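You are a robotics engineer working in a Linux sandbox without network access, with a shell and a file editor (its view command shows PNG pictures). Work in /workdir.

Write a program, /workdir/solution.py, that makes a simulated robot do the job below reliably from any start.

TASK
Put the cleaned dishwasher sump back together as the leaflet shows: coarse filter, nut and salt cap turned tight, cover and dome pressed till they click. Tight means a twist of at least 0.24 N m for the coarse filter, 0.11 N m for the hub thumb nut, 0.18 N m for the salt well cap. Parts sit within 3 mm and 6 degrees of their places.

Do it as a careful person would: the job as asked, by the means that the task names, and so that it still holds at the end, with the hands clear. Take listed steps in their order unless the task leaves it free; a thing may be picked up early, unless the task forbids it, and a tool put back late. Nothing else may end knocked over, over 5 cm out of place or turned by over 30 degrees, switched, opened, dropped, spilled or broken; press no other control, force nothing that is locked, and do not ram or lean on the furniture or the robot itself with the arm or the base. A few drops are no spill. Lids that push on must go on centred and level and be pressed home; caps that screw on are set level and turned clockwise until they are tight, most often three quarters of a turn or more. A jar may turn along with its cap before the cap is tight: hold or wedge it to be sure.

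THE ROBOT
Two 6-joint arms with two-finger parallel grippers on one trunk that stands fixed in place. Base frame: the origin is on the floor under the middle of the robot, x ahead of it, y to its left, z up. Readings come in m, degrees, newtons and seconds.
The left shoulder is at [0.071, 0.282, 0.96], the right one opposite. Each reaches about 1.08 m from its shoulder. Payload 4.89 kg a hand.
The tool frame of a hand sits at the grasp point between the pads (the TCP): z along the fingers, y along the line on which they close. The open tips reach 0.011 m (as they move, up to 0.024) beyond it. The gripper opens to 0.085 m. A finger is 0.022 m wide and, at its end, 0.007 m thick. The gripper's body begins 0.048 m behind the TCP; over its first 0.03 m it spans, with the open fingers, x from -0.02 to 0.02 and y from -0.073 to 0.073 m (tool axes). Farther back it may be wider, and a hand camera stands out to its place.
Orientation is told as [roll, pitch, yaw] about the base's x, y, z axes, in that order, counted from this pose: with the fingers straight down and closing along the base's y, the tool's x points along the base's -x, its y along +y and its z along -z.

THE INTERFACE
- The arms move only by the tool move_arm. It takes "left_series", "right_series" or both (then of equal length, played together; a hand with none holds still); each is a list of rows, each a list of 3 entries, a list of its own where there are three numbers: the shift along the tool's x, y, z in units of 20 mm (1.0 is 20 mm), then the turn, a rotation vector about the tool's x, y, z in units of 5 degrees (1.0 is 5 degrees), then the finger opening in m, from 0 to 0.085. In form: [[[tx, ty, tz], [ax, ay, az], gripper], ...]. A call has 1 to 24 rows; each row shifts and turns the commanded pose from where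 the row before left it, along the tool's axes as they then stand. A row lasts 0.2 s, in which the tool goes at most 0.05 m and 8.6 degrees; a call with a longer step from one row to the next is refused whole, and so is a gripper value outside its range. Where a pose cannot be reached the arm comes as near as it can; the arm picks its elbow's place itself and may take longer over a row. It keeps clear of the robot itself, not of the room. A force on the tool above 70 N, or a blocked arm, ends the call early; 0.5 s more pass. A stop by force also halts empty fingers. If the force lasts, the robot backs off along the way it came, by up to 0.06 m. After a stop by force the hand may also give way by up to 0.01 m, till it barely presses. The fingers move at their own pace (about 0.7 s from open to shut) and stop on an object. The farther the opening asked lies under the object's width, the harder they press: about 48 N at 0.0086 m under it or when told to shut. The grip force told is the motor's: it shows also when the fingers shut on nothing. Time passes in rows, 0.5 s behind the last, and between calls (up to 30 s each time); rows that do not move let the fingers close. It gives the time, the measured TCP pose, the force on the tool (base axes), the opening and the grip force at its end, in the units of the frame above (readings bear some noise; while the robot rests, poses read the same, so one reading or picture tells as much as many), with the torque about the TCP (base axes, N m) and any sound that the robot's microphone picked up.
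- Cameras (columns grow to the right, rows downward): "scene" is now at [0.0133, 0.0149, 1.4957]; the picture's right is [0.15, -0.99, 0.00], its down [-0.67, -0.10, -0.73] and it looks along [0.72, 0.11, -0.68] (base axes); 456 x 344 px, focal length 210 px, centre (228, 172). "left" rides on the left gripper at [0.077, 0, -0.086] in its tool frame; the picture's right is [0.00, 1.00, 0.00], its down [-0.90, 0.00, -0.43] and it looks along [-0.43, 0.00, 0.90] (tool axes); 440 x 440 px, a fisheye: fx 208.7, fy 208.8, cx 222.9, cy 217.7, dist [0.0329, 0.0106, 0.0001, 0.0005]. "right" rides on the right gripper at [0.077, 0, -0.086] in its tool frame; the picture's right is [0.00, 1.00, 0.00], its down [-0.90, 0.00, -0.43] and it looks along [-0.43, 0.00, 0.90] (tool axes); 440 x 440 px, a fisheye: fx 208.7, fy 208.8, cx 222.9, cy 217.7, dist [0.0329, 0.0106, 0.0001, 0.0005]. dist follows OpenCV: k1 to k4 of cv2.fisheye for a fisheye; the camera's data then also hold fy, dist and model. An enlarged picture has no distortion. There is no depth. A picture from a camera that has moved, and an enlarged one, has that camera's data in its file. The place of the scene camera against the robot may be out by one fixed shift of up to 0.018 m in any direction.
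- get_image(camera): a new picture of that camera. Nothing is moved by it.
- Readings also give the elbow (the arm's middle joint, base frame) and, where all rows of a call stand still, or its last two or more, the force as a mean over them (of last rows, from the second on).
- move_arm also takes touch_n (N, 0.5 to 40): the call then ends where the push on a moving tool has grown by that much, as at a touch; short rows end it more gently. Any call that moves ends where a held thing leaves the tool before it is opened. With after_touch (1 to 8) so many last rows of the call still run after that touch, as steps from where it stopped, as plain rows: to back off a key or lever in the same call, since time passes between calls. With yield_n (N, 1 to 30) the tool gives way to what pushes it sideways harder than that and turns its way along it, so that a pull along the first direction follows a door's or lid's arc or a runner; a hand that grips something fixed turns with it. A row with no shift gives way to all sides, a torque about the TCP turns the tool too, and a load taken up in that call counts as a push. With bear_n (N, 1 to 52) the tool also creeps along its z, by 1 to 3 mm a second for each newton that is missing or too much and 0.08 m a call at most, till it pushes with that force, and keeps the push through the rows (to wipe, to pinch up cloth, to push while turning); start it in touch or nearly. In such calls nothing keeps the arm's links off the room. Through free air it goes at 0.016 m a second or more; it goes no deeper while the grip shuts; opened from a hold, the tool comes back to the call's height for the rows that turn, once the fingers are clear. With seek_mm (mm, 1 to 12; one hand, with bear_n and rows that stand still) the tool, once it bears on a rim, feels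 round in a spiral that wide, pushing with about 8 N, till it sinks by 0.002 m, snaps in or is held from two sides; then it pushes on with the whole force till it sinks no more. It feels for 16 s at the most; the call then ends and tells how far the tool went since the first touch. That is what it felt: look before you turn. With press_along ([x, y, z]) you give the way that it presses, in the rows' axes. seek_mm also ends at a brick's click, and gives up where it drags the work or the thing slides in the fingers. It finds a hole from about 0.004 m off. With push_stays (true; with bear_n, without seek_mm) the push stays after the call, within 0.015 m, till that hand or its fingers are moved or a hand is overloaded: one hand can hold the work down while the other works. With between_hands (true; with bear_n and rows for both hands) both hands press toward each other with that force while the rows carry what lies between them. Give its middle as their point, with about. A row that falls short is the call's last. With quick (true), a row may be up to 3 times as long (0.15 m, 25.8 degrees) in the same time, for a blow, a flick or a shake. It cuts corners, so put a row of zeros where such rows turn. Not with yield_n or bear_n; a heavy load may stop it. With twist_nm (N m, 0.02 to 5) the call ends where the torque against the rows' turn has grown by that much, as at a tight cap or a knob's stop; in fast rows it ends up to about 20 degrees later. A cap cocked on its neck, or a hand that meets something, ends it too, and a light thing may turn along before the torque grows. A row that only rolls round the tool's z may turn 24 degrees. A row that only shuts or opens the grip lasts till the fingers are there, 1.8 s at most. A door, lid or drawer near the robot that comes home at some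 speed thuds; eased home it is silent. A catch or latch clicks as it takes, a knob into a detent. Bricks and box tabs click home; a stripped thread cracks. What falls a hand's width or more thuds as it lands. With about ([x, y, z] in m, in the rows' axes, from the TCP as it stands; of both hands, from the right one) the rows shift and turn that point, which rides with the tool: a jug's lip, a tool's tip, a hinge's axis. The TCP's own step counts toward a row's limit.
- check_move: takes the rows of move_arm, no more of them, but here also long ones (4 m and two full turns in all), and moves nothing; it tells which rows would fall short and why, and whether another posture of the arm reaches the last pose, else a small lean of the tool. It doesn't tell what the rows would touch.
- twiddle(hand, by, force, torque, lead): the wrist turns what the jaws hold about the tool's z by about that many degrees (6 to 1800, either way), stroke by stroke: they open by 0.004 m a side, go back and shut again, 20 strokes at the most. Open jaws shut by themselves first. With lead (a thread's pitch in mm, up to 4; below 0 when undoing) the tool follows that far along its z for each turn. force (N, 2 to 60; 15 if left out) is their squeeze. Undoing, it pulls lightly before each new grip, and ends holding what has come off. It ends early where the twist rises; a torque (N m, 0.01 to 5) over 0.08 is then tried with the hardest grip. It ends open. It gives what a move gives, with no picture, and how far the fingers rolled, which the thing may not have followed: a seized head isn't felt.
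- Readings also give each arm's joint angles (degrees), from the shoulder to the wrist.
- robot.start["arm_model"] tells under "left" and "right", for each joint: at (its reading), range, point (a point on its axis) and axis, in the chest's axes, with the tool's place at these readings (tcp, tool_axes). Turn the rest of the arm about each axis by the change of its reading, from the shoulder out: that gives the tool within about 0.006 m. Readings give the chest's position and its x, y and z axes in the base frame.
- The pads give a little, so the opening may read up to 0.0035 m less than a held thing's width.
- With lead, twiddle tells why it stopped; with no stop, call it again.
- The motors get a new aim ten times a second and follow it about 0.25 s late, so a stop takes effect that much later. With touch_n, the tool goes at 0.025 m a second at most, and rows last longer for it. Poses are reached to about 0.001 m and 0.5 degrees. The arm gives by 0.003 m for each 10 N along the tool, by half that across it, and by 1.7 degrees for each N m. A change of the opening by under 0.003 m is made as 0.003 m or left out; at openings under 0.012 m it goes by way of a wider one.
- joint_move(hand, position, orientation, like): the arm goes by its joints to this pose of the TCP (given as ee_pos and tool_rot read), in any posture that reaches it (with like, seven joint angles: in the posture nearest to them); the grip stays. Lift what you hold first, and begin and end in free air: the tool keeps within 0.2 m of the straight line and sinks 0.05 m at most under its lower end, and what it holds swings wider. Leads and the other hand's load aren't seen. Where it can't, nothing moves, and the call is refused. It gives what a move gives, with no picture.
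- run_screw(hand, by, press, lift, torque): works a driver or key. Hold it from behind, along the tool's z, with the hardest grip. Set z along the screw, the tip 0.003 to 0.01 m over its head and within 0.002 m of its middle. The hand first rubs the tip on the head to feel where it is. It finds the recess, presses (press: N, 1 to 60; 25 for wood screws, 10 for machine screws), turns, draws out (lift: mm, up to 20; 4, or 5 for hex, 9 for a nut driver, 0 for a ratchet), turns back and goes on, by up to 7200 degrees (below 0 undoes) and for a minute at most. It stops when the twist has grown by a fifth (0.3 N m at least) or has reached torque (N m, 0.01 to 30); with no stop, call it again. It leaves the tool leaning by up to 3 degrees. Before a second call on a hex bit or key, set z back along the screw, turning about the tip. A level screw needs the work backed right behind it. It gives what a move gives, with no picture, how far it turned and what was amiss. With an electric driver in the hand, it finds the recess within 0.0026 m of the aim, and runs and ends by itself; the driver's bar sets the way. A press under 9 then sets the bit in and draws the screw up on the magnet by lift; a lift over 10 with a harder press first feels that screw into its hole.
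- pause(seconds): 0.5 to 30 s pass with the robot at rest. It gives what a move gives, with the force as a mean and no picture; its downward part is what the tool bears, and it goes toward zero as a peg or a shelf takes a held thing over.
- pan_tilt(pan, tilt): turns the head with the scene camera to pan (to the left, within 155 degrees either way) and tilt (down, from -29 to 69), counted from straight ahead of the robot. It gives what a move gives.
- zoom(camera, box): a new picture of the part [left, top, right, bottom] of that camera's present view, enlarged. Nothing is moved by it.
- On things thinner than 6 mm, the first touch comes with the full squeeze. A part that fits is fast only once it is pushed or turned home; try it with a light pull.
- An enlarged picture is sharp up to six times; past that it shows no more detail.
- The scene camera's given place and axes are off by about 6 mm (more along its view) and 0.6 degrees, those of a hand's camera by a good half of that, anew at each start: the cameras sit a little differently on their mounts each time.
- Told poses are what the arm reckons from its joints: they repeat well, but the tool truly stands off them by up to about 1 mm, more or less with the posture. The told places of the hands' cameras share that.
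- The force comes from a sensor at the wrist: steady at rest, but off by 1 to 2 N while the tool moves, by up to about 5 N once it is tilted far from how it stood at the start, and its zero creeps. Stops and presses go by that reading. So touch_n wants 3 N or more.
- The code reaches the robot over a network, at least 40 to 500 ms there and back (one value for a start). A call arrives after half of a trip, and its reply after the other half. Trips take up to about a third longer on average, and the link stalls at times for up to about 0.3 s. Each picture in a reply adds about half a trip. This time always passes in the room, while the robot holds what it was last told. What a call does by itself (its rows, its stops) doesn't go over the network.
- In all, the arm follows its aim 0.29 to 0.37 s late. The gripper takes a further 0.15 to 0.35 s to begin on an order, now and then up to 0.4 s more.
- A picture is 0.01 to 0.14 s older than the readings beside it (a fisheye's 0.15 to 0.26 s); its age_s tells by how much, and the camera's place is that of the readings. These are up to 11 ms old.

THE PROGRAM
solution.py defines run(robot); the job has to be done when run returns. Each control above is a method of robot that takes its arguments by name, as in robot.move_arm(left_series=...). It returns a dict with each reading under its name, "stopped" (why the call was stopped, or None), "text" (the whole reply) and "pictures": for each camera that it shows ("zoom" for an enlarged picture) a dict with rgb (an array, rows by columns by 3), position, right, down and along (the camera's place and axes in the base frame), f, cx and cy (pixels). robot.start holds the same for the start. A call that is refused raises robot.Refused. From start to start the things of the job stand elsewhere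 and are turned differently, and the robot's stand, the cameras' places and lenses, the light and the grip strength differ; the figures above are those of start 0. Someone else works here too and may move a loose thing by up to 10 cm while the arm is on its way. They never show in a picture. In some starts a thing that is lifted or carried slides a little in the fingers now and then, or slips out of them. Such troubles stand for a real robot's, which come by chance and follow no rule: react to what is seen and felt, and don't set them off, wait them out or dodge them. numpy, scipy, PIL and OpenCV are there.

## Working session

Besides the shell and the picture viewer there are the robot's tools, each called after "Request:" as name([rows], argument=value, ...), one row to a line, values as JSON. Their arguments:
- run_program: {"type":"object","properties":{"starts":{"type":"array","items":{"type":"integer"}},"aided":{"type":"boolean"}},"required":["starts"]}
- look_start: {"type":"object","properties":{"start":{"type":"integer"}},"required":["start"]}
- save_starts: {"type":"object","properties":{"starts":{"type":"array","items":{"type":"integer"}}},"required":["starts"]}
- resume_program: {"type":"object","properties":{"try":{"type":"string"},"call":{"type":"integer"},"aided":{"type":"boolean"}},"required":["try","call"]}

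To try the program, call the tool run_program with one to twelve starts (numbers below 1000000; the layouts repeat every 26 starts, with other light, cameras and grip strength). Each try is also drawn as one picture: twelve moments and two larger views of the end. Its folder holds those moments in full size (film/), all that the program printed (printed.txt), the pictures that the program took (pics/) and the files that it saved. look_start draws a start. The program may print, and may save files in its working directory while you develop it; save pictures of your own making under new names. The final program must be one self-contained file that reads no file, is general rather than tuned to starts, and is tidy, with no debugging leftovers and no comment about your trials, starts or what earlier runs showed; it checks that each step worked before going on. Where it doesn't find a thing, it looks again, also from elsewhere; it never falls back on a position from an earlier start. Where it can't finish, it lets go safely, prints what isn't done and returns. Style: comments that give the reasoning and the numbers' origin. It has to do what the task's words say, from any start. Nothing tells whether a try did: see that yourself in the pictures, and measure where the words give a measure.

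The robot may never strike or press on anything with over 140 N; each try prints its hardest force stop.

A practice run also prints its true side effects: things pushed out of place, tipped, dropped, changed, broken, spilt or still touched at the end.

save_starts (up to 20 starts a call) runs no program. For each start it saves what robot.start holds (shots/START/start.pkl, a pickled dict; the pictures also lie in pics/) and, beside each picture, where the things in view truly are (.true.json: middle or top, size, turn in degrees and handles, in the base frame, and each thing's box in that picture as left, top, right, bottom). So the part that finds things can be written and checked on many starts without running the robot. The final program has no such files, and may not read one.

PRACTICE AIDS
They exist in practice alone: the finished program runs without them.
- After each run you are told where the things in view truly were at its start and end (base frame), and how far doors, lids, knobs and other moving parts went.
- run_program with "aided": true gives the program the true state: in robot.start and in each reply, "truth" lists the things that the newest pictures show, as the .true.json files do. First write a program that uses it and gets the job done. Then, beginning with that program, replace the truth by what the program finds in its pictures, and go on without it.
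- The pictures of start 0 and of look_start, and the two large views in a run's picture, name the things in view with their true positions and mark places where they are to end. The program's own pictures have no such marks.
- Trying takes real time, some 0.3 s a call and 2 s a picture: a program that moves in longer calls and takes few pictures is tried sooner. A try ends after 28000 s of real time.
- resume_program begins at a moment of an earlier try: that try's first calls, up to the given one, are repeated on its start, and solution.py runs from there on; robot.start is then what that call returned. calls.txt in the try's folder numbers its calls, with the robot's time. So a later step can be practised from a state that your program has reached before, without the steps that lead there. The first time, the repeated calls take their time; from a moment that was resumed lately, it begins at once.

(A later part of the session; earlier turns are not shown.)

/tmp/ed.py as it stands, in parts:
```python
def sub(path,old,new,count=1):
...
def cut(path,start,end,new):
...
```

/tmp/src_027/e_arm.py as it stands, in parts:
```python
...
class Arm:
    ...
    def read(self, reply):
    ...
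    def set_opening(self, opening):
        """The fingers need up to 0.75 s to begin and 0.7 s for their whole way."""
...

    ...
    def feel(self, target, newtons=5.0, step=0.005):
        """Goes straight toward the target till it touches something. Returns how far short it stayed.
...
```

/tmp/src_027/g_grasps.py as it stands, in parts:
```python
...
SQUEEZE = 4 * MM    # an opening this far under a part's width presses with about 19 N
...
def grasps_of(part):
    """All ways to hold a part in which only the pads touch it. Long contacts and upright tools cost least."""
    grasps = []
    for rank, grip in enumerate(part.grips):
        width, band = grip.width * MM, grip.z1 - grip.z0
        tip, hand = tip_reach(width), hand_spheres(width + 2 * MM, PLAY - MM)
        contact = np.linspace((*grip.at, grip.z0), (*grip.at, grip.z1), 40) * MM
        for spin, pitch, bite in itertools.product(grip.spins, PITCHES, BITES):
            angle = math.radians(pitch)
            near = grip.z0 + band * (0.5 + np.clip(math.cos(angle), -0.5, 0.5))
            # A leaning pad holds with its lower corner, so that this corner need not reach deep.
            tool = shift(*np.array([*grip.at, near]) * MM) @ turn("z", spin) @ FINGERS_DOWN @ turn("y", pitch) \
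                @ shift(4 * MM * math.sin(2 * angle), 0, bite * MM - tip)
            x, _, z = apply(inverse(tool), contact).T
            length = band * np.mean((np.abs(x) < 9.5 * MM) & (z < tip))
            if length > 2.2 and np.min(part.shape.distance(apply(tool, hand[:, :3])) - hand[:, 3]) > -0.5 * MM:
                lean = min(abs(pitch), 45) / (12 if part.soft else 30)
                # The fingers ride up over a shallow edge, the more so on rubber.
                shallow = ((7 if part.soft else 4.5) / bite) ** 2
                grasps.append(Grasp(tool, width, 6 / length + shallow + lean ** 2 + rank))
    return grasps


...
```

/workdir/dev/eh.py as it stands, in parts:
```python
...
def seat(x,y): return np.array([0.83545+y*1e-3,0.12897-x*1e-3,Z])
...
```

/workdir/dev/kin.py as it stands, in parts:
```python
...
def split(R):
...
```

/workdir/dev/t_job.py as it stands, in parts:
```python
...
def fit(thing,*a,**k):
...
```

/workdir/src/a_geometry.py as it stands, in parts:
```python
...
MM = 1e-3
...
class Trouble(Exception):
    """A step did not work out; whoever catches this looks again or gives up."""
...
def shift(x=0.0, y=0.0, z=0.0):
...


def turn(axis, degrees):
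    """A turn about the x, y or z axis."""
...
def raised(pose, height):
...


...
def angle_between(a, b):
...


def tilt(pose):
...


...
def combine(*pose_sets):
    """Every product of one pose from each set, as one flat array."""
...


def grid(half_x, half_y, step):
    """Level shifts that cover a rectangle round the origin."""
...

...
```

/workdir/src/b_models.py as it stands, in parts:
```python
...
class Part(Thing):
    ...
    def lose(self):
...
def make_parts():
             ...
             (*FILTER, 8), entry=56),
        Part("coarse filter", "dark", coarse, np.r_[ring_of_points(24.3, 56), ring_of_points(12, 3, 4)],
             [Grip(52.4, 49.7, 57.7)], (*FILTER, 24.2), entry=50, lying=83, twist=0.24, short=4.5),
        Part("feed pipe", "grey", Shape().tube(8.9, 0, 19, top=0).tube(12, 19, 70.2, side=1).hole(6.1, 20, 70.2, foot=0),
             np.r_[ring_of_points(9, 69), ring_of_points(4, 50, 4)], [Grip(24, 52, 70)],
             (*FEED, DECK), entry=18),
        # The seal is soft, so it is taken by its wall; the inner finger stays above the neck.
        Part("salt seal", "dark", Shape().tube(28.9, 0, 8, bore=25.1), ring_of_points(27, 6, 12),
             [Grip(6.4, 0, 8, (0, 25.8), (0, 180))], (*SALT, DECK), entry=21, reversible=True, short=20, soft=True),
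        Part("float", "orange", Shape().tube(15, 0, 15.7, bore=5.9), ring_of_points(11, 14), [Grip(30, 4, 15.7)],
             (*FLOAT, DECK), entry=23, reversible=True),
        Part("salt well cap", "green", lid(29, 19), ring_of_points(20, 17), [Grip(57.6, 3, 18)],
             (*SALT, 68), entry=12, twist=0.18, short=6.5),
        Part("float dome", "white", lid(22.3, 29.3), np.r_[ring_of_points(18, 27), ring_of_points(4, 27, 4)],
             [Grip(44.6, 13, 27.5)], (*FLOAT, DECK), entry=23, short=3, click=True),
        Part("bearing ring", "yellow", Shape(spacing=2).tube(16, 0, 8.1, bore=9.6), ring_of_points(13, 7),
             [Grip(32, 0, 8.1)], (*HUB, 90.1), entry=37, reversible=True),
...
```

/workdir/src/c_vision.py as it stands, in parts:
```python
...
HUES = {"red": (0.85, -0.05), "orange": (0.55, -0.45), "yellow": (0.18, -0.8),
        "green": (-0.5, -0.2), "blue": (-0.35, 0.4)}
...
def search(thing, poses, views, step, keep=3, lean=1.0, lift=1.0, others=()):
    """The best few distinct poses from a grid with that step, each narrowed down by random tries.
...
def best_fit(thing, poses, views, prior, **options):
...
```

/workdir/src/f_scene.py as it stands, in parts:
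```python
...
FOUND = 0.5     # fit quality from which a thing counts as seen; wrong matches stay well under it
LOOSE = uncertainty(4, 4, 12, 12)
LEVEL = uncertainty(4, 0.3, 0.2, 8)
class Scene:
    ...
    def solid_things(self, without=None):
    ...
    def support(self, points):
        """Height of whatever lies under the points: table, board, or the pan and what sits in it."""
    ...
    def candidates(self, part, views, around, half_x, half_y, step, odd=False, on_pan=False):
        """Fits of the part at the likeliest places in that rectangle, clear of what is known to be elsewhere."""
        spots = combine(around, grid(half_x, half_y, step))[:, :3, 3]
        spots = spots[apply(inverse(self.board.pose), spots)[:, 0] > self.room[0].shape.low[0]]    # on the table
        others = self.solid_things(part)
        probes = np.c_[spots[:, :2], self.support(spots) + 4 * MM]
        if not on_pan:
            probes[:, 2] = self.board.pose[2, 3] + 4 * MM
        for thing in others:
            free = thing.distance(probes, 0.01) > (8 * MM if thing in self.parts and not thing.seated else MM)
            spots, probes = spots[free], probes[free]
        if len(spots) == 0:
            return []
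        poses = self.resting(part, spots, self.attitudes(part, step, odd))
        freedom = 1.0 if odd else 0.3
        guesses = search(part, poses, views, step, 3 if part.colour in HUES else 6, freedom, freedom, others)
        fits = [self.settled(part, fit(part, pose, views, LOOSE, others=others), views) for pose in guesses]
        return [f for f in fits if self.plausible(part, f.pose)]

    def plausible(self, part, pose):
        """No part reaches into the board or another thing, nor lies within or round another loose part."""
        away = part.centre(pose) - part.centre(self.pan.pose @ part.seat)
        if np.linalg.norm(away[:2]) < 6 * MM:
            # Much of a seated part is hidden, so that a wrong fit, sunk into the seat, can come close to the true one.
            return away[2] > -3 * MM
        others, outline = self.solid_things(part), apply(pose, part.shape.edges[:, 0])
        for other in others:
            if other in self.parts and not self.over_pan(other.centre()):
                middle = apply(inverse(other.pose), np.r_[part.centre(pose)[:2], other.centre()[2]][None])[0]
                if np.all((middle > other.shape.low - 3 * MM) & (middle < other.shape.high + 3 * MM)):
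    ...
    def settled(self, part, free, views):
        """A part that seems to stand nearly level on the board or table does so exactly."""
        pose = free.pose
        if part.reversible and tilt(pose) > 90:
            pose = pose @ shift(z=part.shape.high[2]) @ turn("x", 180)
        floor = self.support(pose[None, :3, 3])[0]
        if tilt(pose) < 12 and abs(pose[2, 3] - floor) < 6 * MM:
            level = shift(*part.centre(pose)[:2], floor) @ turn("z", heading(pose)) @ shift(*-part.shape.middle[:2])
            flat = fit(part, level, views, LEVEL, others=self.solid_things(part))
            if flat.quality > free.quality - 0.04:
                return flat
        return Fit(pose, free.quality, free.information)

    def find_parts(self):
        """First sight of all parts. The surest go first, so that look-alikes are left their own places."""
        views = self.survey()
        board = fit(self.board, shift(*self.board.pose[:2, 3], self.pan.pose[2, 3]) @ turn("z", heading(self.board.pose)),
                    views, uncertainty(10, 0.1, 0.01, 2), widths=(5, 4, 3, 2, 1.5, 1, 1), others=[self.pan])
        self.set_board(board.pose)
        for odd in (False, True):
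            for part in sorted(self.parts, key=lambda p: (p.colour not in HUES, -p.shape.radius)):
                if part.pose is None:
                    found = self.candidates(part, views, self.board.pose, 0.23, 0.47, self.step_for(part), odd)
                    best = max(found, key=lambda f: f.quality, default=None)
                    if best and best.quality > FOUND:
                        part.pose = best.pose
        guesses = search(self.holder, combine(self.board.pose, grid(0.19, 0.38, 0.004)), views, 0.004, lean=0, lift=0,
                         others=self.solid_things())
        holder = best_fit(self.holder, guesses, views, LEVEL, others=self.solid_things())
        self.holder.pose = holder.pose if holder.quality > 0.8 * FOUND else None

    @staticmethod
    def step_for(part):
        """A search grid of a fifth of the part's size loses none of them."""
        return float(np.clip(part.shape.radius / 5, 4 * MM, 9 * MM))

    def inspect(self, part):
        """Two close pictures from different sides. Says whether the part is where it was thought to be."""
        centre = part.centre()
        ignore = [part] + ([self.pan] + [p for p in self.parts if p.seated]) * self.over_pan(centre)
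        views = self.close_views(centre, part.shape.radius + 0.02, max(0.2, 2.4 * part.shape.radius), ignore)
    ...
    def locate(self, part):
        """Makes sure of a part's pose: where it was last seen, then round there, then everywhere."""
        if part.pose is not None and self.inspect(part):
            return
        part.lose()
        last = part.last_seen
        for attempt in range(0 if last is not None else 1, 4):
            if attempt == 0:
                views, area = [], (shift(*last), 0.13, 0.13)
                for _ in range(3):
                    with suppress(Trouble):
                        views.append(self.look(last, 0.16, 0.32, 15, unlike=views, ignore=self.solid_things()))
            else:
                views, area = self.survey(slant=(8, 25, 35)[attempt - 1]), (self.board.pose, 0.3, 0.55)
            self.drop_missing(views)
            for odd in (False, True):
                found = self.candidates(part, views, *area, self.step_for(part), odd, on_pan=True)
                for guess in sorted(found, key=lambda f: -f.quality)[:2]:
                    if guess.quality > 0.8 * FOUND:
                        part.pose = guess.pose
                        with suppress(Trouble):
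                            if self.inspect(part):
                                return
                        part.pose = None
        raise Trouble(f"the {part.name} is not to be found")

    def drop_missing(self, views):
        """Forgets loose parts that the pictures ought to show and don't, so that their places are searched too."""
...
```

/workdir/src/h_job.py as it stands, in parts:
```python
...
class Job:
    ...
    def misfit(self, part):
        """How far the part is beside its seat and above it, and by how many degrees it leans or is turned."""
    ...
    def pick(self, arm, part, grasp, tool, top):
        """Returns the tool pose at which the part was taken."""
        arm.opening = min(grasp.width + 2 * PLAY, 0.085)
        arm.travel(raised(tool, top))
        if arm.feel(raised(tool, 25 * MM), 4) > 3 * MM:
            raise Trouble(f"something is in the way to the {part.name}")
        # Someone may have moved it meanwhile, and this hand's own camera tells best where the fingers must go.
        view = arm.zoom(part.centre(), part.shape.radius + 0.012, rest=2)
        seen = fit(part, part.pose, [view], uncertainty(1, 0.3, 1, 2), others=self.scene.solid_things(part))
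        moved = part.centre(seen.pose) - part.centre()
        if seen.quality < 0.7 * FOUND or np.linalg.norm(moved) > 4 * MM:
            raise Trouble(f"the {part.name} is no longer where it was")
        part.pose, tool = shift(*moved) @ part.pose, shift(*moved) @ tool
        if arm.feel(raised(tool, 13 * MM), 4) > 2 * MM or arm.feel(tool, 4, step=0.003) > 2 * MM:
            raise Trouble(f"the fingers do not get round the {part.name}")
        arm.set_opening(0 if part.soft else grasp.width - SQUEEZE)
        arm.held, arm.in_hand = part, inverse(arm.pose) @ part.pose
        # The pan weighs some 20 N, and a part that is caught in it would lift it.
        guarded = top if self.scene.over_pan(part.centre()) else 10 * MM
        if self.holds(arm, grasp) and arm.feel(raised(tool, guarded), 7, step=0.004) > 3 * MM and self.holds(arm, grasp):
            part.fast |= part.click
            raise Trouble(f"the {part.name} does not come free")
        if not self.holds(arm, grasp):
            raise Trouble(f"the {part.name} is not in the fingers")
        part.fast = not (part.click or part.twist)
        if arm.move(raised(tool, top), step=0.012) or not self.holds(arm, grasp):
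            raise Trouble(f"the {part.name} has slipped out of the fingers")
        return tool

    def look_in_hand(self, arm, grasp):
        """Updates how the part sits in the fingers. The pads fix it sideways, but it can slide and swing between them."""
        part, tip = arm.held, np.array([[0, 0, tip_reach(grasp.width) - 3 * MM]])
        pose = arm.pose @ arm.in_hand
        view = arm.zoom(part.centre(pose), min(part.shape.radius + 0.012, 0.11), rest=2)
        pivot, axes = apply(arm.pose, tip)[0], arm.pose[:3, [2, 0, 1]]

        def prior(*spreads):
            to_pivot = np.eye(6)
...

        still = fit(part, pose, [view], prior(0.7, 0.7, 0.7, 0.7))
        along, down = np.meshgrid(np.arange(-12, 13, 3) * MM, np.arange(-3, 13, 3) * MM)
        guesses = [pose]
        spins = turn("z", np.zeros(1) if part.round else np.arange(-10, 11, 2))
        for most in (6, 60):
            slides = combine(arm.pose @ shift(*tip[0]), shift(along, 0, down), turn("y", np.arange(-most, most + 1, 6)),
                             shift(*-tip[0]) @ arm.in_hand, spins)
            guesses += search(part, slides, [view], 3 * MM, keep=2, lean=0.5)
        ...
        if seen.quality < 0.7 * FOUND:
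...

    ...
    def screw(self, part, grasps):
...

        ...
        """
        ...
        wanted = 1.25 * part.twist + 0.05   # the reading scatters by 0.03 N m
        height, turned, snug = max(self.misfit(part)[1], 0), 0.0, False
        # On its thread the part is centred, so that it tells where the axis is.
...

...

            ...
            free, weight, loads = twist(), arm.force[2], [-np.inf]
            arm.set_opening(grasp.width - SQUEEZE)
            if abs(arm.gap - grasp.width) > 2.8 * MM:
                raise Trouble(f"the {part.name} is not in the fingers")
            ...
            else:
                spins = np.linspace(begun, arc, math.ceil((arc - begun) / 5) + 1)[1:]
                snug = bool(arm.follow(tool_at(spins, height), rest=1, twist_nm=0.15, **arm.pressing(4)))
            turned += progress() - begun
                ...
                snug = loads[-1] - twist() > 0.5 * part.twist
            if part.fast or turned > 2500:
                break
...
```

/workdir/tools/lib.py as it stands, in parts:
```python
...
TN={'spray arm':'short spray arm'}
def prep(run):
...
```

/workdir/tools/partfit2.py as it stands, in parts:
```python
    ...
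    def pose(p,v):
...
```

```bash
cd /workdir && cat src/c_vision.py; cat tools/lib.py tools/smoke.py
```

```text
# -------------------------------------------------------------------- vision

# Colours as (log R/G, log B/G), with the camera's cast taken out.
HUES = {"red": (0.85, -0.05), "orange": (0.55, -0.45), "yellow": (0.18, -0.8),
        "green": (-0.5, -0.2), "blue": (-0.35, 0.4)}
WOOD = np.array([0.11, -0.19])
DIRECTIONS = 8      # edge directions that the search tells apart


def camera_pose(picture):
    return frame(np.stack([picture[key] for key in ("right", "down", "along")], 1), picture["position"])


def disc(radius):
    return cv2.getStructuringElement(cv2.MORPH_ELLIPSE, (2 * radius + 1,) * 2)


def nearest_radius(pixels):
    """Maps are kept for a few radii only."""
    return min((1, 2, 3, 5, 8, 12, 18), key=lambda radius: abs(math.log(radius / pixels)))


class View:
    """An enlarged picture of a hand camera: a plain pinhole picture without distortion."""

    def __init__(self, picture, arm):
        self.arm, self.tool, self.gap = arm, arm.pose, arm.gap
        self.told = arm.bias @ camera_pose(picture)
        self.focal = np.array([picture["f"], picture.get("fy", picture["f"])])
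        self.middle = np.array([picture["cx"], picture["cy"]]) - 0.5
        self.rgb = picture["rgb"]
        self._cache = {}

    def _kept(self, key, make):
        if key not in self._cache:
            self._cache[key] = make()
        return self._cache[key]

    @property
    def camera(self):
        return self.told @ self.arm.mount

    @property
    def image(self):
        """Logarithms make an edge as strong in the shade as in the light."""
        return self._kept("image", lambda: cv2.GaussianBlur(np.log(self.rgb.astype(np.float32) + 15), (0, 0), 0.8))

    def pixels(self, local):
        return local[..., :2] / np.maximum(local[..., 2:], 0.01) * self.focal + self.middle

    def project(self, points):
        return self.pixels(apply(inverse(self.camera), points))

    def scale(self, point):
        """Pixels per metre at that point."""
        return self.focal[0] / max(apply(inverse(self.camera), point[None])[0, 2], 0.05)

    def lookup(self, uv):
        """Rows and columns of the pixels, and whether they lie in the picture and beside the fingers."""
        def unhidden():
            mask = np.zeros(self.rgb.shape[:2], np.uint8)
            mask[4:-4, 4:-4] = 1
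            for corners in finger_boxes(self.gap):
                hull = cv2.convexHull(self.project(apply(self.tool, corners)).round().astype(np.int32))
                cv2.fillConvexPoly(mask, hull, 0)
            return mask.astype(bool)

        mask = self._kept("mask", unhidden)
        column, row = (np.clip(uv[..., i] + 0.5, 0, mask.shape[1 - i] - 1).astype(np.int32) for i in (0, 1))
        return row, column, mask[row, column]

    @property
    def grain(self):
        """The usual gradient on plain surfaces, which an edge has to stand out from."""
        def measure():
            return float(np.percentile(np.linalg.norm(np.diff(self.image[::3], axis=1), axis=2), 40)) / math.sqrt(3)
        return self._kept("grain", measure)

    def edge_map(self, reach):
        """Per pixel and direction: how clearly such an edge runs within reach (pixels).

        What answers in every direction, like mesh or print, is taken off.
        """
        def make():
            image = cv2.GaussianBlur(self.image, (0, 0), 0.7)
            gx, gy = cv2.Sobel(image, -1, 1, 0) / 8, cv2.Sobel(image, -1, 0, 1) / 8
            xx, yy, xy = (gx * gx).mean(2), (gy * gy).mean(2), (gx * gy).mean(2)
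            energy = np.hypot(xx - yy, 2 * xy)
            strength = energy / (energy + (2 * self.grain + 0.008) ** 2)
            normal = 0.5 * np.arctan2(2 * xy, xx - yy)
            layers = [strength * np.sin(normal - i * np.pi / DIRECTIONS) ** 8 for i in range(DIRECTIONS)]
            layers = np.stack([cv2.GaussianBlur(cv2.dilate(layer, disc(radius)), (0, 0), 0.5 * radius + 0.5)
                               for layer in layers], -1)
            return np.clip((layers - 0.6 * np.roll(layers, DIRECTIONS // 2, -1)) * 255, 0, 255).astype(np.uint8)

        radius = nearest_radius(reach)
        return self._kept(("edges", radius), make)

    def colour_map(self, colour, reach=0):
        """Per pixel: how well that colour shows within reach (pixels), from 0 to 255."""
        def make():
            image = cv2.GaussianBlur(self.image, (0, 0), 1.0)
            chroma = image[..., [0, 2]] - image[..., 1:2] - self.arm.cast
            light = image.mean(2) - np.median(image[::4, ::4].mean(2))
            if colour in HUES:
                hue = np.array(HUES[colour])
                off_hue = angle_between(chroma, hue)
                match = ramp(np.linalg.norm(chroma, axis=2) / np.linalg.norm(hue), 0.35, 0.55) * ramp(off_hue, 24, 14)
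            elif colour == "wood":
                match = ramp(np.linalg.norm(chroma - WOOD, axis=2), 0.16, 0.08)
            else:
                match = ramp(chroma[..., 0] - chroma[..., 1], 0.22, 0.12) * ramp(np.linalg.norm(chroma, axis=2), 0.3, 0.2)
                if colour == "dark":
                    match *= ramp(light, 0.1, -0.3)
                elif colour == "white":
                    match *= ramp(light, -0.4, -0.1)
            return (match * 255).astype(np.uint8)

        plain, radius = self._kept(colour, make), nearest_radius(reach) if reach else 0
        return self._kept((colour, radius), lambda: cv2.dilate(plain, disc(radius)))

    def forget(self):
        self._cache = {}


def ramp(value, zero_at, one_at):
    return np.clip((value - zero_at) / (one_at - zero_at), 0, 1)


def share(matches, weights, directions):
    """The weight of the matches, less by as much as they favour one direction (radians) in the picture.

    A true outline matches all round; a chance one only lies along some straight edges.
    """
    hits = (matches * weights).sum(-1)
    mean = hits / (weights.sum(-1) + 1e-9)
    return hits - np.abs(((matches - mean[..., None]) * weights * np.exp(2j * directions)).sum(-1))


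def colour_score(thing, poses, views, reach=0):
    """How much of the thing would lie within reach (m) of its colour. Points inside it fall on it from any side."""
    hits, seen = np.zeros(len(poses)), np.zeros(len(poses))
    for view in views:
        row, column, ok = view.lookup(view.pixels(apply(inverse(view.camera) @ poses, thing.core)))
        if ok.any():
            pixels = reach * view.scale(poses[ok.any(1), :3, 3].mean(0))
            hits += (view.colour_map(thing.colour, pixels)[row, column] * ok).sum(1) / 255
        seen += ok.sum(1)
    return hits / np.maximum(seen, 0.3 * len(thing.core))


def edge_score(thing, poses, views, reach):
    """How much of the thing's outline would lie within reach (m) of fitting edges."""
    shape = thing.shape
    every = max(1, len(shape.edges) // 110)
    hits, seen = np.zeros(len(poses)), np.zeros(len(poses))
    whole = np.full(len(poses), 1e-6)
    for view in views:
        relative = inverse(view.camera) @ poses
        centre = thing.centre(relative)
        margin = shape.radius * view.focal[0] / np.maximum(centre[:, 2:], 0.05)
        uv = view.pixels(centre)
        inside = np.flatnonzero(np.all((uv > -margin) & (uv < np.array(view.rgb.shape[1::-1]) + margin), 1))
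        if len(inside) == 0:
            continue
        edges = view.edge_map(reach * view.focal[0] / np.median(centre[inside, 2]).clip(0.05))
        for chunk in np.array_split(inside, len(inside) // 3000 + 1):
            pose = relative[chunk]
            points, tangents, weights = shape.outline(inverse(pose)[:, :3, 3], every)
            local, along = apply(pose, points), tangents @ np.swapaxes(pose[:, :3, :3], 1, 2)
            flat = along[..., :2] * local[..., 2:] - local[..., :2] * along[..., 2:]
            direction = np.arctan2(flat[..., 1], flat[..., 0]).astype(np.float32)
            row, column, ok = view.lookup(view.pixels(local))
            layer = np.round(direction * DIRECTIONS / np.pi).astype(int) % DIRECTIONS
            hits[chunk] += share(edges[row, column, layer] / 255, weights * ok, direction)
            seen[chunk] += (weights * ok).sum(1)
            whole[chunk] = np.maximum(whole[chunk], weights.sum(1))
    return hits / np.maximum(seen, 0.5 * whole)


def overlap(thing, poses, others):
    """How deep the thing would reach into the others."""
    points = np.r_[thing.shape.edges[::len(thing.shape.edges) // 24 + 1, 0], thing.core, [thing.shape.middle]]
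    points = points[thing.shape.distance(points) < MM]
    depth = np.zeros(len(poses))
    for other in others:
        near = np.linalg.norm(thing.centre(poses) - other.centre(), axis=1) < thing.shape.radius + other.shape.radius
        depth[near] = np.maximum(depth[near], -other.distance(apply(poses[near], points), 0.0).min(1))
    return depth


def search(thing, poses, views, step, keep=3, lean=1.0, lift=1.0, others=()):
    """The best few distinct poses from a grid with that step, each narrowed down by random tries.

    lean and lift say how freely tilt and height may change on the way. None reaches into the other things.
    """
    def score(candidates, reach):
        return edge_score(thing, candidates, views, reach) * (0.3 + colour_score(thing, candidates, views, reach / 2))

    colours = colour_score(thing, poses, views, 0.3 * step)
    poses = poses[colours >= 0.5 * colours.max()]
    poses = poses[overlap(thing, poses, others) < step + 2 * MM]
    if len(poses) == 0:
        return []
    scores, best = score(poses, 0.6 * step), []
    probes = apply(poses, thing.shape.middle + np.array([[0, 0, 0], [0, 0, 0.03], [0.03, 0, 0]]))
    probes = probes[:, :2] if getattr(thing, "round", False) else probes
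    while len(best) < keep and scores.max() > 0:
        i = scores.argmax()
        best.append(poses[i])
        scores[np.linalg.norm(probes - probes[i], axis=2).max(1) < 2.5 * step] = 0
    if not best:
        return []
    middle = shift(*thing.shape.middle)
    best = np.array(best) @ middle
    spread = np.array([1, 1, 0.6 * lift, lean, lean, 1]) / np.r_[1, 1, 1, [thing.shape.radius] * 3]
    for size in 0.5 * step * np.array([1, 0.8, 0.6, 0.45, 0.3, 0.2]):
        steps = RANDOM.normal(size=(len(best), 150, 6)) * spread * size
        steps[:, 0] = 0
        tries = nudged(best[:, None], steps)
        scores = score((tries @ inverse(middle)).reshape(-1, 4, 4), max(size, 0.4 * MM)).reshape(len(best), -1)
        best = tries[np.arange(len(best)), scores.argmax(1)]
    return list(best[np.argsort(-scores.max(1))] @ inverse(middle))


def hidden(points, eye, things):
    """Which points have some thing between them and the eye."""
    rays, result = unit(eye - points), np.zeros(len(points), bool)
    for thing in things:
        back, shape = inverse(thing.pose), thing.shape
        start, way = apply(back, points), rays @ back[:3, :3].T + 1e-9
        ends = np.stack([(shape.low - start) / way, (shape.high - start) / way])
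        first, last = np.maximum(ends.min(0).max(1), 0.6 * MM), np.minimum(ends.max(0).min(1), 0.15)
        through = np.flatnonzero((last > first) & ~result)
        if len(through):
            depth = first[through, None] + (last - first)[through, None] * np.linspace(0, 1, 40) ** 1.5
            samples = start[through, None] + way[through, None] * depth[..., None]
            result[through] = shape.distance(samples).min(1) < -0.3 * MM
    return result


def edge_peaks(view, uv, normals, reach):
    """Along each normal: where the picture's edges lie (pixels from uv) and how far they stand out."""
    steps = np.arange(-reach - 1, reach + 1.01, 0.5)
    sideways = normals[:, ::-1] * [-1, 1]
    profile = 0
    for side in (-2, 0, 2):
        spots = (uv[:, None] + steps[:, None] * normals[:, None] + side * sideways[:, None]).astype(np.float32)
        profile = profile + cv2.remap(view.image, spots[..., 0], spots[..., 1], cv2.INTER_LINEAR,
                                      borderMode=cv2.BORDER_REPLICATE) / 3
    slope = np.linalg.norm(profile[:, 2:] - profile[:, :-2], axis=2) / math.sqrt(3)
    before, here, after = slope[:, :-2], slope[:, 1:-1], slope[:, 2:]
    peak = (here >= after) & (here > before)
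    between = 0.25 * (after - before) / np.maximum(2 * here - before - after, 1e-9)
    return steps[2:-2] + between * peak, np.clip(here - 1.5 * view.grain, 0, 0.05) * peak


@dataclass
class Fit:
    pose: np.ndarray
    quality: float              # the share of the visible outline that lies on edges, less for a wrong colour
    information: np.ndarray     # what the pictures alone say of the pose: the inverse of its covariance


def uncertainty(level, height, lean, spin, axes=np.eye(3)):
    """The information matrix for these spreads (mm and degrees) along and about the given axes."""
    both = np.kron(np.eye(2), axes)
    spreads = np.r_[np.array([level, level, height]) * MM, np.radians([lean, lean, spin])]
    return both @ np.diag(spreads ** -2.0) @ both.T


def fit(thing, pose, views, prior, around=None, others=(), widths=(1.2, 0.9, 0.7, 0.5, 0.4, 0.3, 0.3, 0.3)):
    """Draws the model's outline onto the nearest edges, in ever narrower bands (mm).

    prior is the information that holds the pose near `around` (or where it starts).
    """
    around = pose if around is None else around
    shape, visible = thing.shape, {}
    for width in widths:
        information, pull, matched, total = np.zeros((6, 6)), np.zeros(6), 0.0, 1e-6
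        for view in views:
            eye = view.camera[:3, 3]
            points, tangents, weights = shape.outline(apply(inverse(pose), eye[None]))
            points, tangents, weights = apply(pose, points[0]), tangents @ pose[:3, :3].T, weights[0]
            uv = view.project(points)
            if view not in visible:
                ok = (weights > 0) & view.lookup(uv)[2]
                ok[ok] = ~hidden(points[ok], eye, [Thing("", shape, pose), *others])
                visible[view] = ok
            ok = visible[view]
            if ok.sum() < 8:
                continue
            points, uv, weights = points[ok], uv[ok], weights[ok]
            normals = unit(view.project(points + 1e-4 * tangents[ok]) - uv)[:, ::-1] * [-1, 1]
            band = max(0.7, width * MM * view.scale(thing.centre(pose)))
            places, strengths = edge_peaks(view, uv, normals, math.ceil(3 * band))
            strengths = strengths * np.exp(-0.5 * (places / band) ** 2)
            found = strengths.sum(1)
            misses = (strengths * places).sum(1) / (found + 1e-9)
            matches = found / (found + 0.008)
            trust = weights * matches
            matched += share(matches, weights, np.arctan2(normals[:, 1], normals[:, 0]))
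            total += weights.sum()
            slopes = np.stack([((view.project(points + 1e-5 * axis) - uv) * normals).sum(1) / 1e-5
                               for axis in np.eye(3)], 1)
            slopes = np.c_[slopes, np.cross(points - pose[:3, 3], slopes)]
            # Neighbouring points share their errors: about every fifth counts as a new measurement.
            information += slopes.T @ (slopes * trust[:, None]) / band ** 2 / 5
            pull += slopes.T @ (trust * misses) / band ** 2 / 5
        pose = nudged(pose, np.linalg.solve(information + prior, 1.3 * pull + prior @ offset(pose, around)))
    colour = colour_score(thing, pose[None], views)[0] if thing.colour else 1
    return Fit(pose, matched / max(total, min(0.2 * shape.weights.sum(), 60)) * float(ramp(colour, -0.2, 0.6)), information)


def best_fit(thing, poses, views, prior, **options):
    fits = [fit(thing, pose, views, prior, **options) for pose in poses]
    return max(fits, key=lambda f: f.quality, default=Fit(None, 0.0, None))
import pickle,sys,time,glob,json
exec(''.join(open(f).read() for f in sorted(glob.glob('/workdir/src/[a-z]_*.py'))))
np.set_printoptions(precision=2,suppress=True,linewidth=170)
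class FakeRobot:
    def __init__(s,start): s.start=pickle.load(open(f'/workdir/shots/{start%26}/start.pkl','rb'))
def load(run,start=None):
    start=int(run.split('start')[1]) if start is None else start
    L=pickle.load(open(f'/workdir/runs/{run}/log.pkl','rb'))
    sc=Scene(FakeRobot(start if start%26<13 else 0)); arms={a.side:a for a in sc.arms}
    V=[]; files=sorted(glob.glob(f'/workdir/runs/{run}/pics/*_zoom.png'),key=lambda f:int(f.split('/')[-1].split('_')[0]))
    for d in L['views']:
        a=arms[d['side']]; a.pose,a.gap,a.bias=d['pose'],d['gap'],d.get('bias',np.eye(4))
        if 'rgb' not in d['picture']: d['picture']['rgb']=cv2.imread(files[len(V)])[:,:,::-1].copy()
        v=View(d['picture'],a); v.d=d; V.append(v)
    return L,sc,V
def draw(view,items,scale=1.0,tag=''):
    im=view.rgb[:,:,::-1].astype(float); im=np.clip((im/np.percentile(im,99.5))**0.8*255,0,255).astype(np.uint8).copy()
    im=cv2.resize(im,None,fx=scale,fy=scale,interpolation=cv2.INTER_CUBIC if scale>1 else cv2.INTER_AREA)
    for thing,pose in items:
        if pose is None: continue
        eye=view.camera[:3,3]; p,t,w=thing.shape.outline(apply(inverse(pose),eye[None])); p=apply(pose,p[0]); ok=w[0]>0
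        ok[ok]=~hidden(p[ok],eye,[Thing('',thing.shape,pose)])
        for u,v in (view.project(p[ok])+0.5)*scale-0.5:
            if abs(u)<5000 and abs(v)<5000: cv2.circle(im,(int(u*16),int(v*16)),10,(0,0,255),-1,cv2.LINE_AA,4)
    cv2.putText(im,str(tag),(5,18),0,0.55,(0,255,255),2)
    return im
def mont(T,cols,name='a'):
    h=max(t.shape[0] for t in T); w=max(t.shape[1] for t in T)
    T=[cv2.copyMakeBorder(t,0,h-t.shape[0],0,w-t.shape[1],0) for t in T]
    while len(T)%cols: T.append(T[0]*0)
    cv2.imwrite(f'/workdir/view/{name}.png',np.vstack([np.hstack(T[i:i+cols]) for i in range(0,len(T),cols)]))
def pp(p): return f"{p[:3,3]*1e3} yaw {heading(p):.2f} tilt {tilt(p):.2f}"
TN={'spray arm':'short spray arm'}
def prep(run):
    L,sc,V=load(run)
    for a in sc.arms: a.mount=L['mounts'][a.side]; a.cast=L['casts'][a.side]; a.calibrated=True
    sc.pan.pose=L['pan']; sc.screen.pose=L['board']@SCREEN_NEAR; sc.set_board(shift(*L['board'][:2,3],L['pan'][2,3])@turn('z',heading(L['board'])))
    return L,sc,V
RUNS=['015_start26','015_start31','015_start36','015_start37','020_start38']
exec(open('/workdir/tools/lib.py').read())
for run in sys.argv[1:]:
    L,sc,V=prep(run); vs=[v for v in V if v.d['tag'].startswith('survey')][:6]; tr=vs[-1].d['truth']
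    t=time.time()
    s=sc.search_pan(shift(0.85,0.03,BOARD_TOP),V[:2],0.2,0.35); print('pan',round(s.quality,2),pp(s.pose))
    sc.pan.pose=vs[0].d['pan']
    m=sc.measure_pan(vs[2:3]); print('measure',round(m.quality,2),pp(m.pose),pp(sc.pan.pose))
    sc.survey=lambda slant=8: vs
    sc.find_parts()
    print([(p.name[-6:],None if p.pose is None else round(float(np.linalg.norm(p.centre()-tr[TN.get(p.name,p.name)]['centre'])*1e3),1)) for p in sc.parts],sc.holder.pose is not None,round(time.time()-t))
```

```bash
cd /workdir && awk '$1>=316 && $1<=340' runs/028_start3/moves.txt | sed 's/ j \[[^]]*\]//; s/left joints allow a turn about the tool.s z of: \[[^]]*\]//' | cut -c1-260; grep -h "heard" runs/028_start[13]/moves.txt | sed 's/.*heard/heard/' | cut -c1-80 | sort | uniq -c
```

```text
316 move_arm left 5 {} pos [0.8772, 0.0265, 0.8966] rot [-0.1, -15.9, 44.6] F [3.5, -2.1, 0.4] M [-0.18, -0.13, -0.03] gap 0.0319 21.0  
317 move_arm left 24 {'twist_nm': 0.15, 'bear_n': 4} pos [0.878, 0.0298, 0.8958] rot [0.1, -15.8, -66.4] F [-0.3, -0.1, 1.0] M [-0.01, -0.01, -0.04] gap 0.0319 21.0 stopped in row 23 (left hand): the torque grew by the amount asked; the commanded pose is now t
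318 move_arm left 5 {} pos [0.878, 0.0298, 0.8958] rot [0.1, -15.8, -66.1] F [-0.3, 0.5, 0.5] M [-0.04, 0.01, 0.03] gap 0.042 0.0  
319 move_arm left 2 {} pos [0.878, 0.0297, 0.8958] rot [0.1, -15.8, -66.1] F [-0.2, 0.5, 0.4] M [-0.04, 0.03, 0.04] gap 0.042 0.1  
320 move_arm left 5 {} pos [0.8779, 0.0298, 0.8959] rot [0.1, -15.8, -66.1] F [-0.3, 0.4, 0.6] M [-0.02, 0.02, 0.01] gap 0.0319 21.0  
321 move_arm left 4 {} pos [0.878, 0.0299, 0.8958] rot [0.1, -16.1, -68.5] F [-1.1, 0.8, 0.6] M [-0.06, -0.08, 0.13] gap 0.0319 20.8  
322 move_arm left 4 {} pos [0.8781, 0.03, 0.8958] rot [0.1, -16.1, -71.1] F [-0.4, 0.3, 0.4] M [-0.02, 0.02, 0.13] gap 0.0319 20.7  
323 move_arm left 4 {} pos [0.8781, 0.03, 0.8958] rot [0.1, -16.0, -73.4] F [2.2, 0.4, 0.3] M [-0.09, -0.1, 0.19] gap 0.0319 20.7  
324 move_arm left 4 {} pos [0.8782, 0.03, 0.8959] rot [0.0, -15.9, -75.7] F [2.6, 0.4, 0.4] M [-0.01, -0.12, 0.18] gap 0.0319 20.9  
325 move_arm left 4 {} pos [0.8783, 0.03, 0.8959] rot [-0.2, -15.8, -78.2] F [2.8, 0.8, 0.6] M [-0.02, -0.18, 0.2] gap 0.0319 20.7  
326 move_arm left 4 {} pos [0.8783, 0.0303, 0.8959] rot [0.0, -16.3, -80.9] F [2.7, 0.0, 0.6] M [-0.02, -0.04, 0.22] gap 0.0319 20.7  
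327 move_arm left 4 {} pos [0.8783, 0.0302, 0.8959] rot [0.1, -15.8, -83.1] F [2.9, 2.3, 0.7] M [-0.01, -0.03, 0.22] gap 0.0319 20.9  
328 move_arm left 4 {} pos [0.8785, 0.0303, 0.8959] rot [0.0, -16.1, -85.6] F [3.3, 2.2, 0.7] M [-0.03, -0.01, 0.22] gap 0.0315 21.1  
329 move_arm left 4 {} pos [0.8785, 0.0302, 0.8958] rot [0.0, -16.0, -88.0] F [3.2, 1.7, 0.3] M [-0.01, 0.0, 0.23] gap 0.0315 20.4  
330 move_arm left 4 {} pos [0.8783, 0.0297, 0.8961] rot [0.1, -15.7, -90.9] F [2.4, 3.4, 0.7] M [0.09, -0.06, 0.22] gap 0.0315 20.5  
331 move_arm left 5 {} pos [0.8784, 0.0298, 0.896] rot [0.0, -15.7, -90.9] F [-0.4, 0.3, 0.5] M [0.0, -0.01, 0.05] gap 0.042 0.1  
332 move_arm left 20 {} pos [0.8758, 0.0263, 0.8951] rot [-0.2, -15.8, 45.0] F [0.1, 0.9, 0.1] M [-0.14, 0.05, -0.02] gap 0.042 0.2  
333 move_arm left 2 {} pos [0.8771, 0.0272, 0.8957] rot [-0.2, -15.8, 45.0] F [0.0, 1.0, -0.3] M [-0.16, 0.01, -0.05] gap 0.042 0.1  
334 move_arm left 2 {} pos [0.8771, 0.0272, 0.8957] rot [-0.2, -15.8, 45.0] F [-0.2, 0.8, -0.2] M [-0.14, -0.01, -0.06] gap 0.042 0.1  
335 move_arm left 5 {} pos [0.8774, 0.0268, 0.8959] rot [-0.2, -15.8, 45.1] F [0.2, 0.5, -0.2] M [-0.14, -0.01, 0.0] gap 0.0315 20.6  
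336 move_arm left 4 {} pos [0.8772, 0.0269, 0.8959] rot [-0.3, -16.0, 43.2] F [4.0, -1.1, 0.0] M [-0.1, -0.04, 0.31] gap 0.0315 20.6  
337 move_arm left 4 {} pos [0.8774, 0.0273, 0.8962] rot [0.3, -15.9, 40.3] F [3.8, -0.9, 0.2] M [-0.16, -0.11, 0.24] gap 0.0319 21.7  
338 move_arm left 5 {} pos [0.8774, 0.0273, 0.8963] rot [0.2, -15.9, 40.3] F [-0.3, 0.5, 0.2] M [-0.11, -0.03, -0.04] gap 0.042 0.1  
339 move_arm left 4 {} pos [0.8766, 0.0271, 0.9244] rot [0.2, -15.9, 39.8] F [-0.2, 0.5, 0.0] M [-0.1, -0.01, -0.03] gap 0.042 0.0  
340 move_arm left 7 {} pos [0.8721, 0.0452, 0.9814] rot [-7.7, -6.7, 54.1] F [-0.1, 0.4, -0.4] M [-0.06, -0.01, -0.01] gap 0.042 0.1  
```

```bash
cd /workdir && cp -r src /tmp/src_028 && cat > /tmp/ed1.py <<'EOF'
exec(open('/workdir/tools/ed.py').read())
J='src/h_job.py'; S='src/f_scene.py'
sub(J,'''        if arm.feel(raised(tool, 13 * MM), 4) > 2 * MM or arm.feel(tool, 4, step=0.003) > 2 * MM:
            raise Trouble(f"the fingers do not get round the {part.name}")
        arm.set_opening(0 if part.soft else grasp.width - SQUEEZE)
''','''        # Rubber is squeezed out of a shallow grip, so there the tips go down as far as they can.
        deeper = MM * part.soft
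        if arm.feel(raised(tool, 13 * MM), 4) > 2 * MM or arm.feel(raised(tool, -deeper), 4, step=0.003) > 2 * MM + deeper:
            raise Trouble(f"the fingers do not get round the {part.name}")
        arm.set_opening(grasp.width - SQUEEZE)
''')
sub(J,'''        still = fit(part, pose, [view], prior(0.7, 0.7, 0.7, 0.7))
        along, down = np.meshgrid(np.arange(-12, 13, 3) * MM, np.arange(-3, 13, 3) * MM)
        guesses = [pose]
        spins = turn("z", np.zeros(1) if part.round else np.arange(-10, 11, 2))
''','''        # The pads turn a knurled hub to its nearest flat.
        spins = turn("z", np.zeros(1) if part.round else np.arange(-12, 13, 1.5))
        still = best_fit(part, pose @ spins, [view], prior(0.7, 0.7, 0.7, 0.7))
        along, down = np.meshgrid(np.arange(-12, 13, 3) * MM, np.arange(-3, 13, 3) * MM)
        guesses = [pose]
''')
sub(J,'''shift(*-tip[0]) @ arm.in_hand, spins)''','''shift(*-tip[0]) @ arm.in_hand, spins[::2])''')
sub(J,"height, turned, snug = max(self.misfit(part)[1], 0), 0.0, False","height, turned, snug, squeeze = max(self.misfit(part)[1], 0), 0.0, False, SQUEEZE")
sub(J,'''            arm.set_opening(grasp.width - SQUEEZE)
            if abs(arm.gap''','''            arm.set_opening(grasp.width - squeeze)
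            if abs(arm.gap''')
sub(J,'''                spins = np.linspace(begun, arc, math.ceil((arc - begun) / 5) + 1)[1:]
''','''                spins = np.linspace(begun, arc, math.ceil((arc - begun) / (8 if height > 4 * MM else 5)) + 1)[1:]
''')
sub(J,'''            if part.fast or turned > 2500:''','''            # A light grip slips before a thread strips, so it is made harder only where it has slipped too soon.
            if len(loads) > 10:
                squeeze = min(squeeze + 1.5 * MM, 2 * SQUEEZE)
            if part.fast or turned > 3600:''')
sub('src/g_grasps.py',"shallow = ((7 if part.soft else 4.5) / bite) ** 2","shallow = ((9 if part.soft else 4.5) / bite) ** 2")
sub('src/b_models.py',"entry=21, reversible=True, short=20, soft=True","entry=22, reversible=True, short=21, soft=True")
sub(S,'''        """A part that seems to stand nearly level on the board or table does so exactly."""''','''        """A part that seems to stand nearly level on the board, on the table or in its seat does so exactly."""''')
sub(S,'''        floor = self.support(pose[None, :3, 3])[0]
''','''        seat = self.pan.pose @ part.seat
        floor = seat[2, 3] if np.linalg.norm(part.centre(pose) - part.centre(seat)) < 6 * MM else self.support(pose[None, :3, 3])[0]
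''')
sub(S,'''        fits = [self.settled(part, fit(part, pose, views, LOOSE, others=others), views) for pose in guesses]
        return [f for f in fits if self.plausible(part, f.pose)]
''','''        fits = [self.settled(part, fit(part, pose, views, LOOSE, others=others), views) for pose in guesses]
        for best in sorted(fits, key=lambda f: -f.quality)[:2]:
            fits += self.end_for_end(part, best.pose, views)
        return [f for f in fits if self.plausible(part, f.pose)]

    def end_for_end(self, part, pose, views):
        """A lying tube looks much the same the other way round, so that way is fitted too."""
        if not 45 < tilt(pose) < 135:
            return []
        centre, others = part.centre(pose), self.solid_things(part)
        turned = combine(shift(*centre), grid(0.012, 0.012, 0.004), turn("z", np.arange(168, 193, 6)), shift(*-centre) @ pose)
        return [fit(part, guess, views, LOOSE, others=others) for guess in search(part, turned, views, 4 * MM, keep=1)]
''')
cut(S,'''        for odd in (False, True):
            for part in sorted(self.parts''','''        guesses = search(self.holder''','''        self.assign(views, 0.23, 0.47)
''')
sub(S,'''        """First sight of all parts. The surest go first, so that look-alikes are left their own places."""
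''','''        """First sight of all parts."""
''')
sub(S,'''    @staticmethod
    def step_for''','''    def assign(self, views, half_x, half_y, on_pan=False):
        """Finds the parts whose places are unknown. The best fits go first, so that look-alikes are left their own."""
        def take(found, least):
            for part, seen in sorted(found, key=lambda pair: -pair[1].quality):
                if part.pose is None and seen.quality > least and self.plausible(part, seen.pose):
                    part.pose = seen.pose

        found = []
        for odd in (False, True):
            for part in sorted(self.parts, key=lambda p: (p.colour not in HUES, -p.shape.radius)):
                if part.pose is None:
                    fits = self.candidates(part, views, self.board.pose, half_x, half_y, self.step_for(part), odd, on_pan)
                    found += [(part, seen) for seen in fits]
                    take(found, SURE)
        take(found, FOUND)

    @staticmethod
    def step_for''')
sub(S,"LOOSE = uncertainty","SURE = 0.65     # no part fits a look-alike as well as this\nLOOSE = uncertainty")
sub(S,'''        for odd in (False, True):
            if max(f.quality for f in found) < 0.75:''','''        found += self.end_for_end(part, max(found, key=lambda f: f.quality).pose, views)
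        for odd in (False, True):
            if max(f.quality for f in found) < 0.75:''')
sub(S,'''            self.drop_missing(views)
''','''            self.drop_missing(views)
            if attempt == 2:
                # A look-alike may have been given its place.
                for other in self.parts:
                    if not other.seated:
                        other.lose()
                self.assign(views, *area[1:], on_pan=True)
                part.lose()
''')
EOF
python /tmp/ed1.py && ./mk t_job && cat > tools/smoke.py <<'EOF'
exec(open('/workdir/tools/lib.py').read())
for run in sys.argv[1:]:
    L,sc,V=prep(run); vs=[v for v in V if v.d['tag'].startswith('survey')][:6]; tr=vs[-1].d['truth']
    t=time.time(); sc.pan.pose=vs[0].d['pan']; sc.survey=lambda slant=8: vs
    ALL={}; c0=sc.candidates
    def cand(part,*a,**k):
        r=c0(part,*a,**k); ALL.setdefault(part.name,[]).extend(r); return r
    sc.candidates=cand
    sc.find_parts(); out=[]
    for p in sc.parts:
        T=tr[TN.get(p.name,p.name)]; c=np.array(T['centre'])
        good=[f for f in ALL[p.name] if np.linalg.norm(p.centre(f.pose)-c)<0.008]; bad=[f.quality for f in ALL[p.name] if np.linalg.norm(p.centre(f.pose)-c)>0.015]
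        e=None if p.pose is None else np.linalg.norm(p.centre()-c)*1e3
        g=max([f.quality for f in good],default=0); b=max(bad,default=0)
        flip=''
        if good and T['tilt']>45:
            best=max(good,key=lambda f:f.quality); flip=f"/flip{max([f.quality for f in ALL[p.name] if np.linalg.norm(p.centre(f.pose)-c)<0.02 and angle_between(f.pose[:3,2],best.pose[:3,2])>120],default=0):.2f}"
        if e is None or e>5 or g<0.65 or b>0.45 or flip: out.append(f"{p.name.split()[0] if 'filter' in p.name else p.name.split()[-1]} t{T['tilt']} e{'NONE' if e is None else round(e)} {g:.2f}{flip} b{b:.2f}")
    print(run,round(time.time()-t),'holder' if sc.holder.pose is not None else 'NOHOLDER',' | '.join(out),flush=True)
EOF
(python tools/smoke.py 025_start0 025_start4 025_start5 025_start7 025_start8 025_start9 028_start4 028_start10 028_start3 > /tmp/s1.txt 2>&1 &) ; python tools/smoke.py 027_start0 027_start1 027_start3 027_start4 027_start7 027_start10 027_start11 027_start12 028_start1 > /tmp/s2.txt 2>&1; sleep 20; cat /tmp/s1.txt /tmp/s2.txt
```

```text
025_start0 45 NOHOLDER cover t0 e5 0.76 b0.23 | coarse t83 e2 0.76/flip0.41 b0.37 | dome t0 e1 0.68 b0.54
025_start4 43 holder coarse t90 e1 0.78/flip0.00 b0.41 | pipe t0 e1 0.69 b0.46
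025_start5 66 holder coarse t83 e0 0.71/flip0.33 b0.36 | pipe t0 e1 0.63 b0.36 | seal t0 e1 0.64 b0.26 | arm t0 eNONE 0.00 b0.38
025_start7 114 holder cover t0 e3 0.52 b0.46 | sieve t0 e1 0.54 b0.36 | fine t0 e2 0.63 b0.44 | coarse t83 eNONE 0.00 b0.47 | pipe t0 e581 0.61 b0.63 | seal t0 e2 0.59 b0.56 | ring t0 e2 0.54 b0.00 | nut t0 e1 0.51 b0.00
025_start8 50 holder cover t0 e1 0.79 b0.47 | sieve t0 e1 0.79 b0.49 | fine t0 e1 0.65 b0.29 | coarse t83 e1 0.73/flip0.00 b0.60
025_start9 46 holder cover t0 e1 0.71 b0.62 | sieve t0 e1 0.83 b0.48 | fine t0 e1 0.69 b0.62 | coarse t83 eNONE 0.00 b0.62 | pipe t0 e1 0.70 b0.61 | dome t0 e2 0.71 b0.57 | arm t0 e1 0.70 b0.51
028_start4 56 holder coarse t90 e2 0.72/flip0.44 b0.51 | pipe t0 e2 0.70 b0.45 | dome t0 e2 0.64 b0.58 | arm t0 e3 0.71 b0.48
028_start10 59 holder cover t0 e2 0.71 b0.50 | fine t90 e13 0.00 b0.49 | coarse t83 eNONE 0.00 b0.50 | pipe t0 e2 0.72 b0.54 | dome t0 e3 0.65 b0.61
028_start3 47 holder cover t0 e3 0.67 b0.46 | coarse t83 e4 0.74/flip0.44 b0.52
027_start0 70 holder sieve t0 e1 0.79 b0.53 | coarse t83 e1 0.75/flip0.44 b0.35 | dome t0 e2 0.62 b0.22 | arm t0 e2 0.72 b0.48
027_start1 47 holder coarse t83 e3 0.79/flip0.55 b0.51 | pipe t0 e13 0.68 b0.65 | cap t0 e5 0.76 b0.00 | dome t0 e6 0.69 b0.28 | arm t0 e2 0.78 b0.56
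027_start3 73 holder valve t0 e5 0.63 b0.00 | cover t0 e8 0.63 b0.63 | coarse t83 e3 0.63/flip0.43 b0.52 | pipe t0 e2 0.70 b0.48 | dome t0 e2 0.73 b0.54
027_start4 51 holder cover t0 e2 0.72 b0.47 | coarse t90 e2 0.76/flip0.00 b0.40 | dome t0 e1 0.74 b0.49
027_start7 75 holder cover t0 e2 0.70 b0.49 | fine t0 e2 0.63 b0.45 | coarse t83 eNONE 0.00 b0.52 | pipe t0 e581 0.60 b0.66 | dome t0 e3 0.78 b0.49 | nut t0 e2 0.62 b0.00
027_start10 59 holder cover t0 e2 0.76 b0.54 | fine t90 eNONE 0.00 b0.46 | coarse t83 e150 0.00 b0.61 | pipe t0 e3 0.71 b0.55 | dome t0 e3 0.65 b0.63
027_start11 45 holder valve t0 e6 0.81 b0.00 | cover t20 e10 0.00 b0.34 | coarse t83 e3 0.77/flip0.00 b0.36 | dome t0 e2 0.73 b0.56 | arm t0 e2 0.81 b0.47
027_start12 48 holder coarse t83 e1 0.72/flip0.48 b0.48 | nut t27 e1 0.61 b0.00
028_start1 46 holder cover t0 e5 0.71 b0.67 | coarse t83 e4 0.54/flip0.52 b0.49 | pipe t0 e2 0.82 b0.67 | cap t0 e6 0.75 b0.00 | dome t0 e5 0.69 b0.00 | nut t0 e6 0.75 b0.00
```

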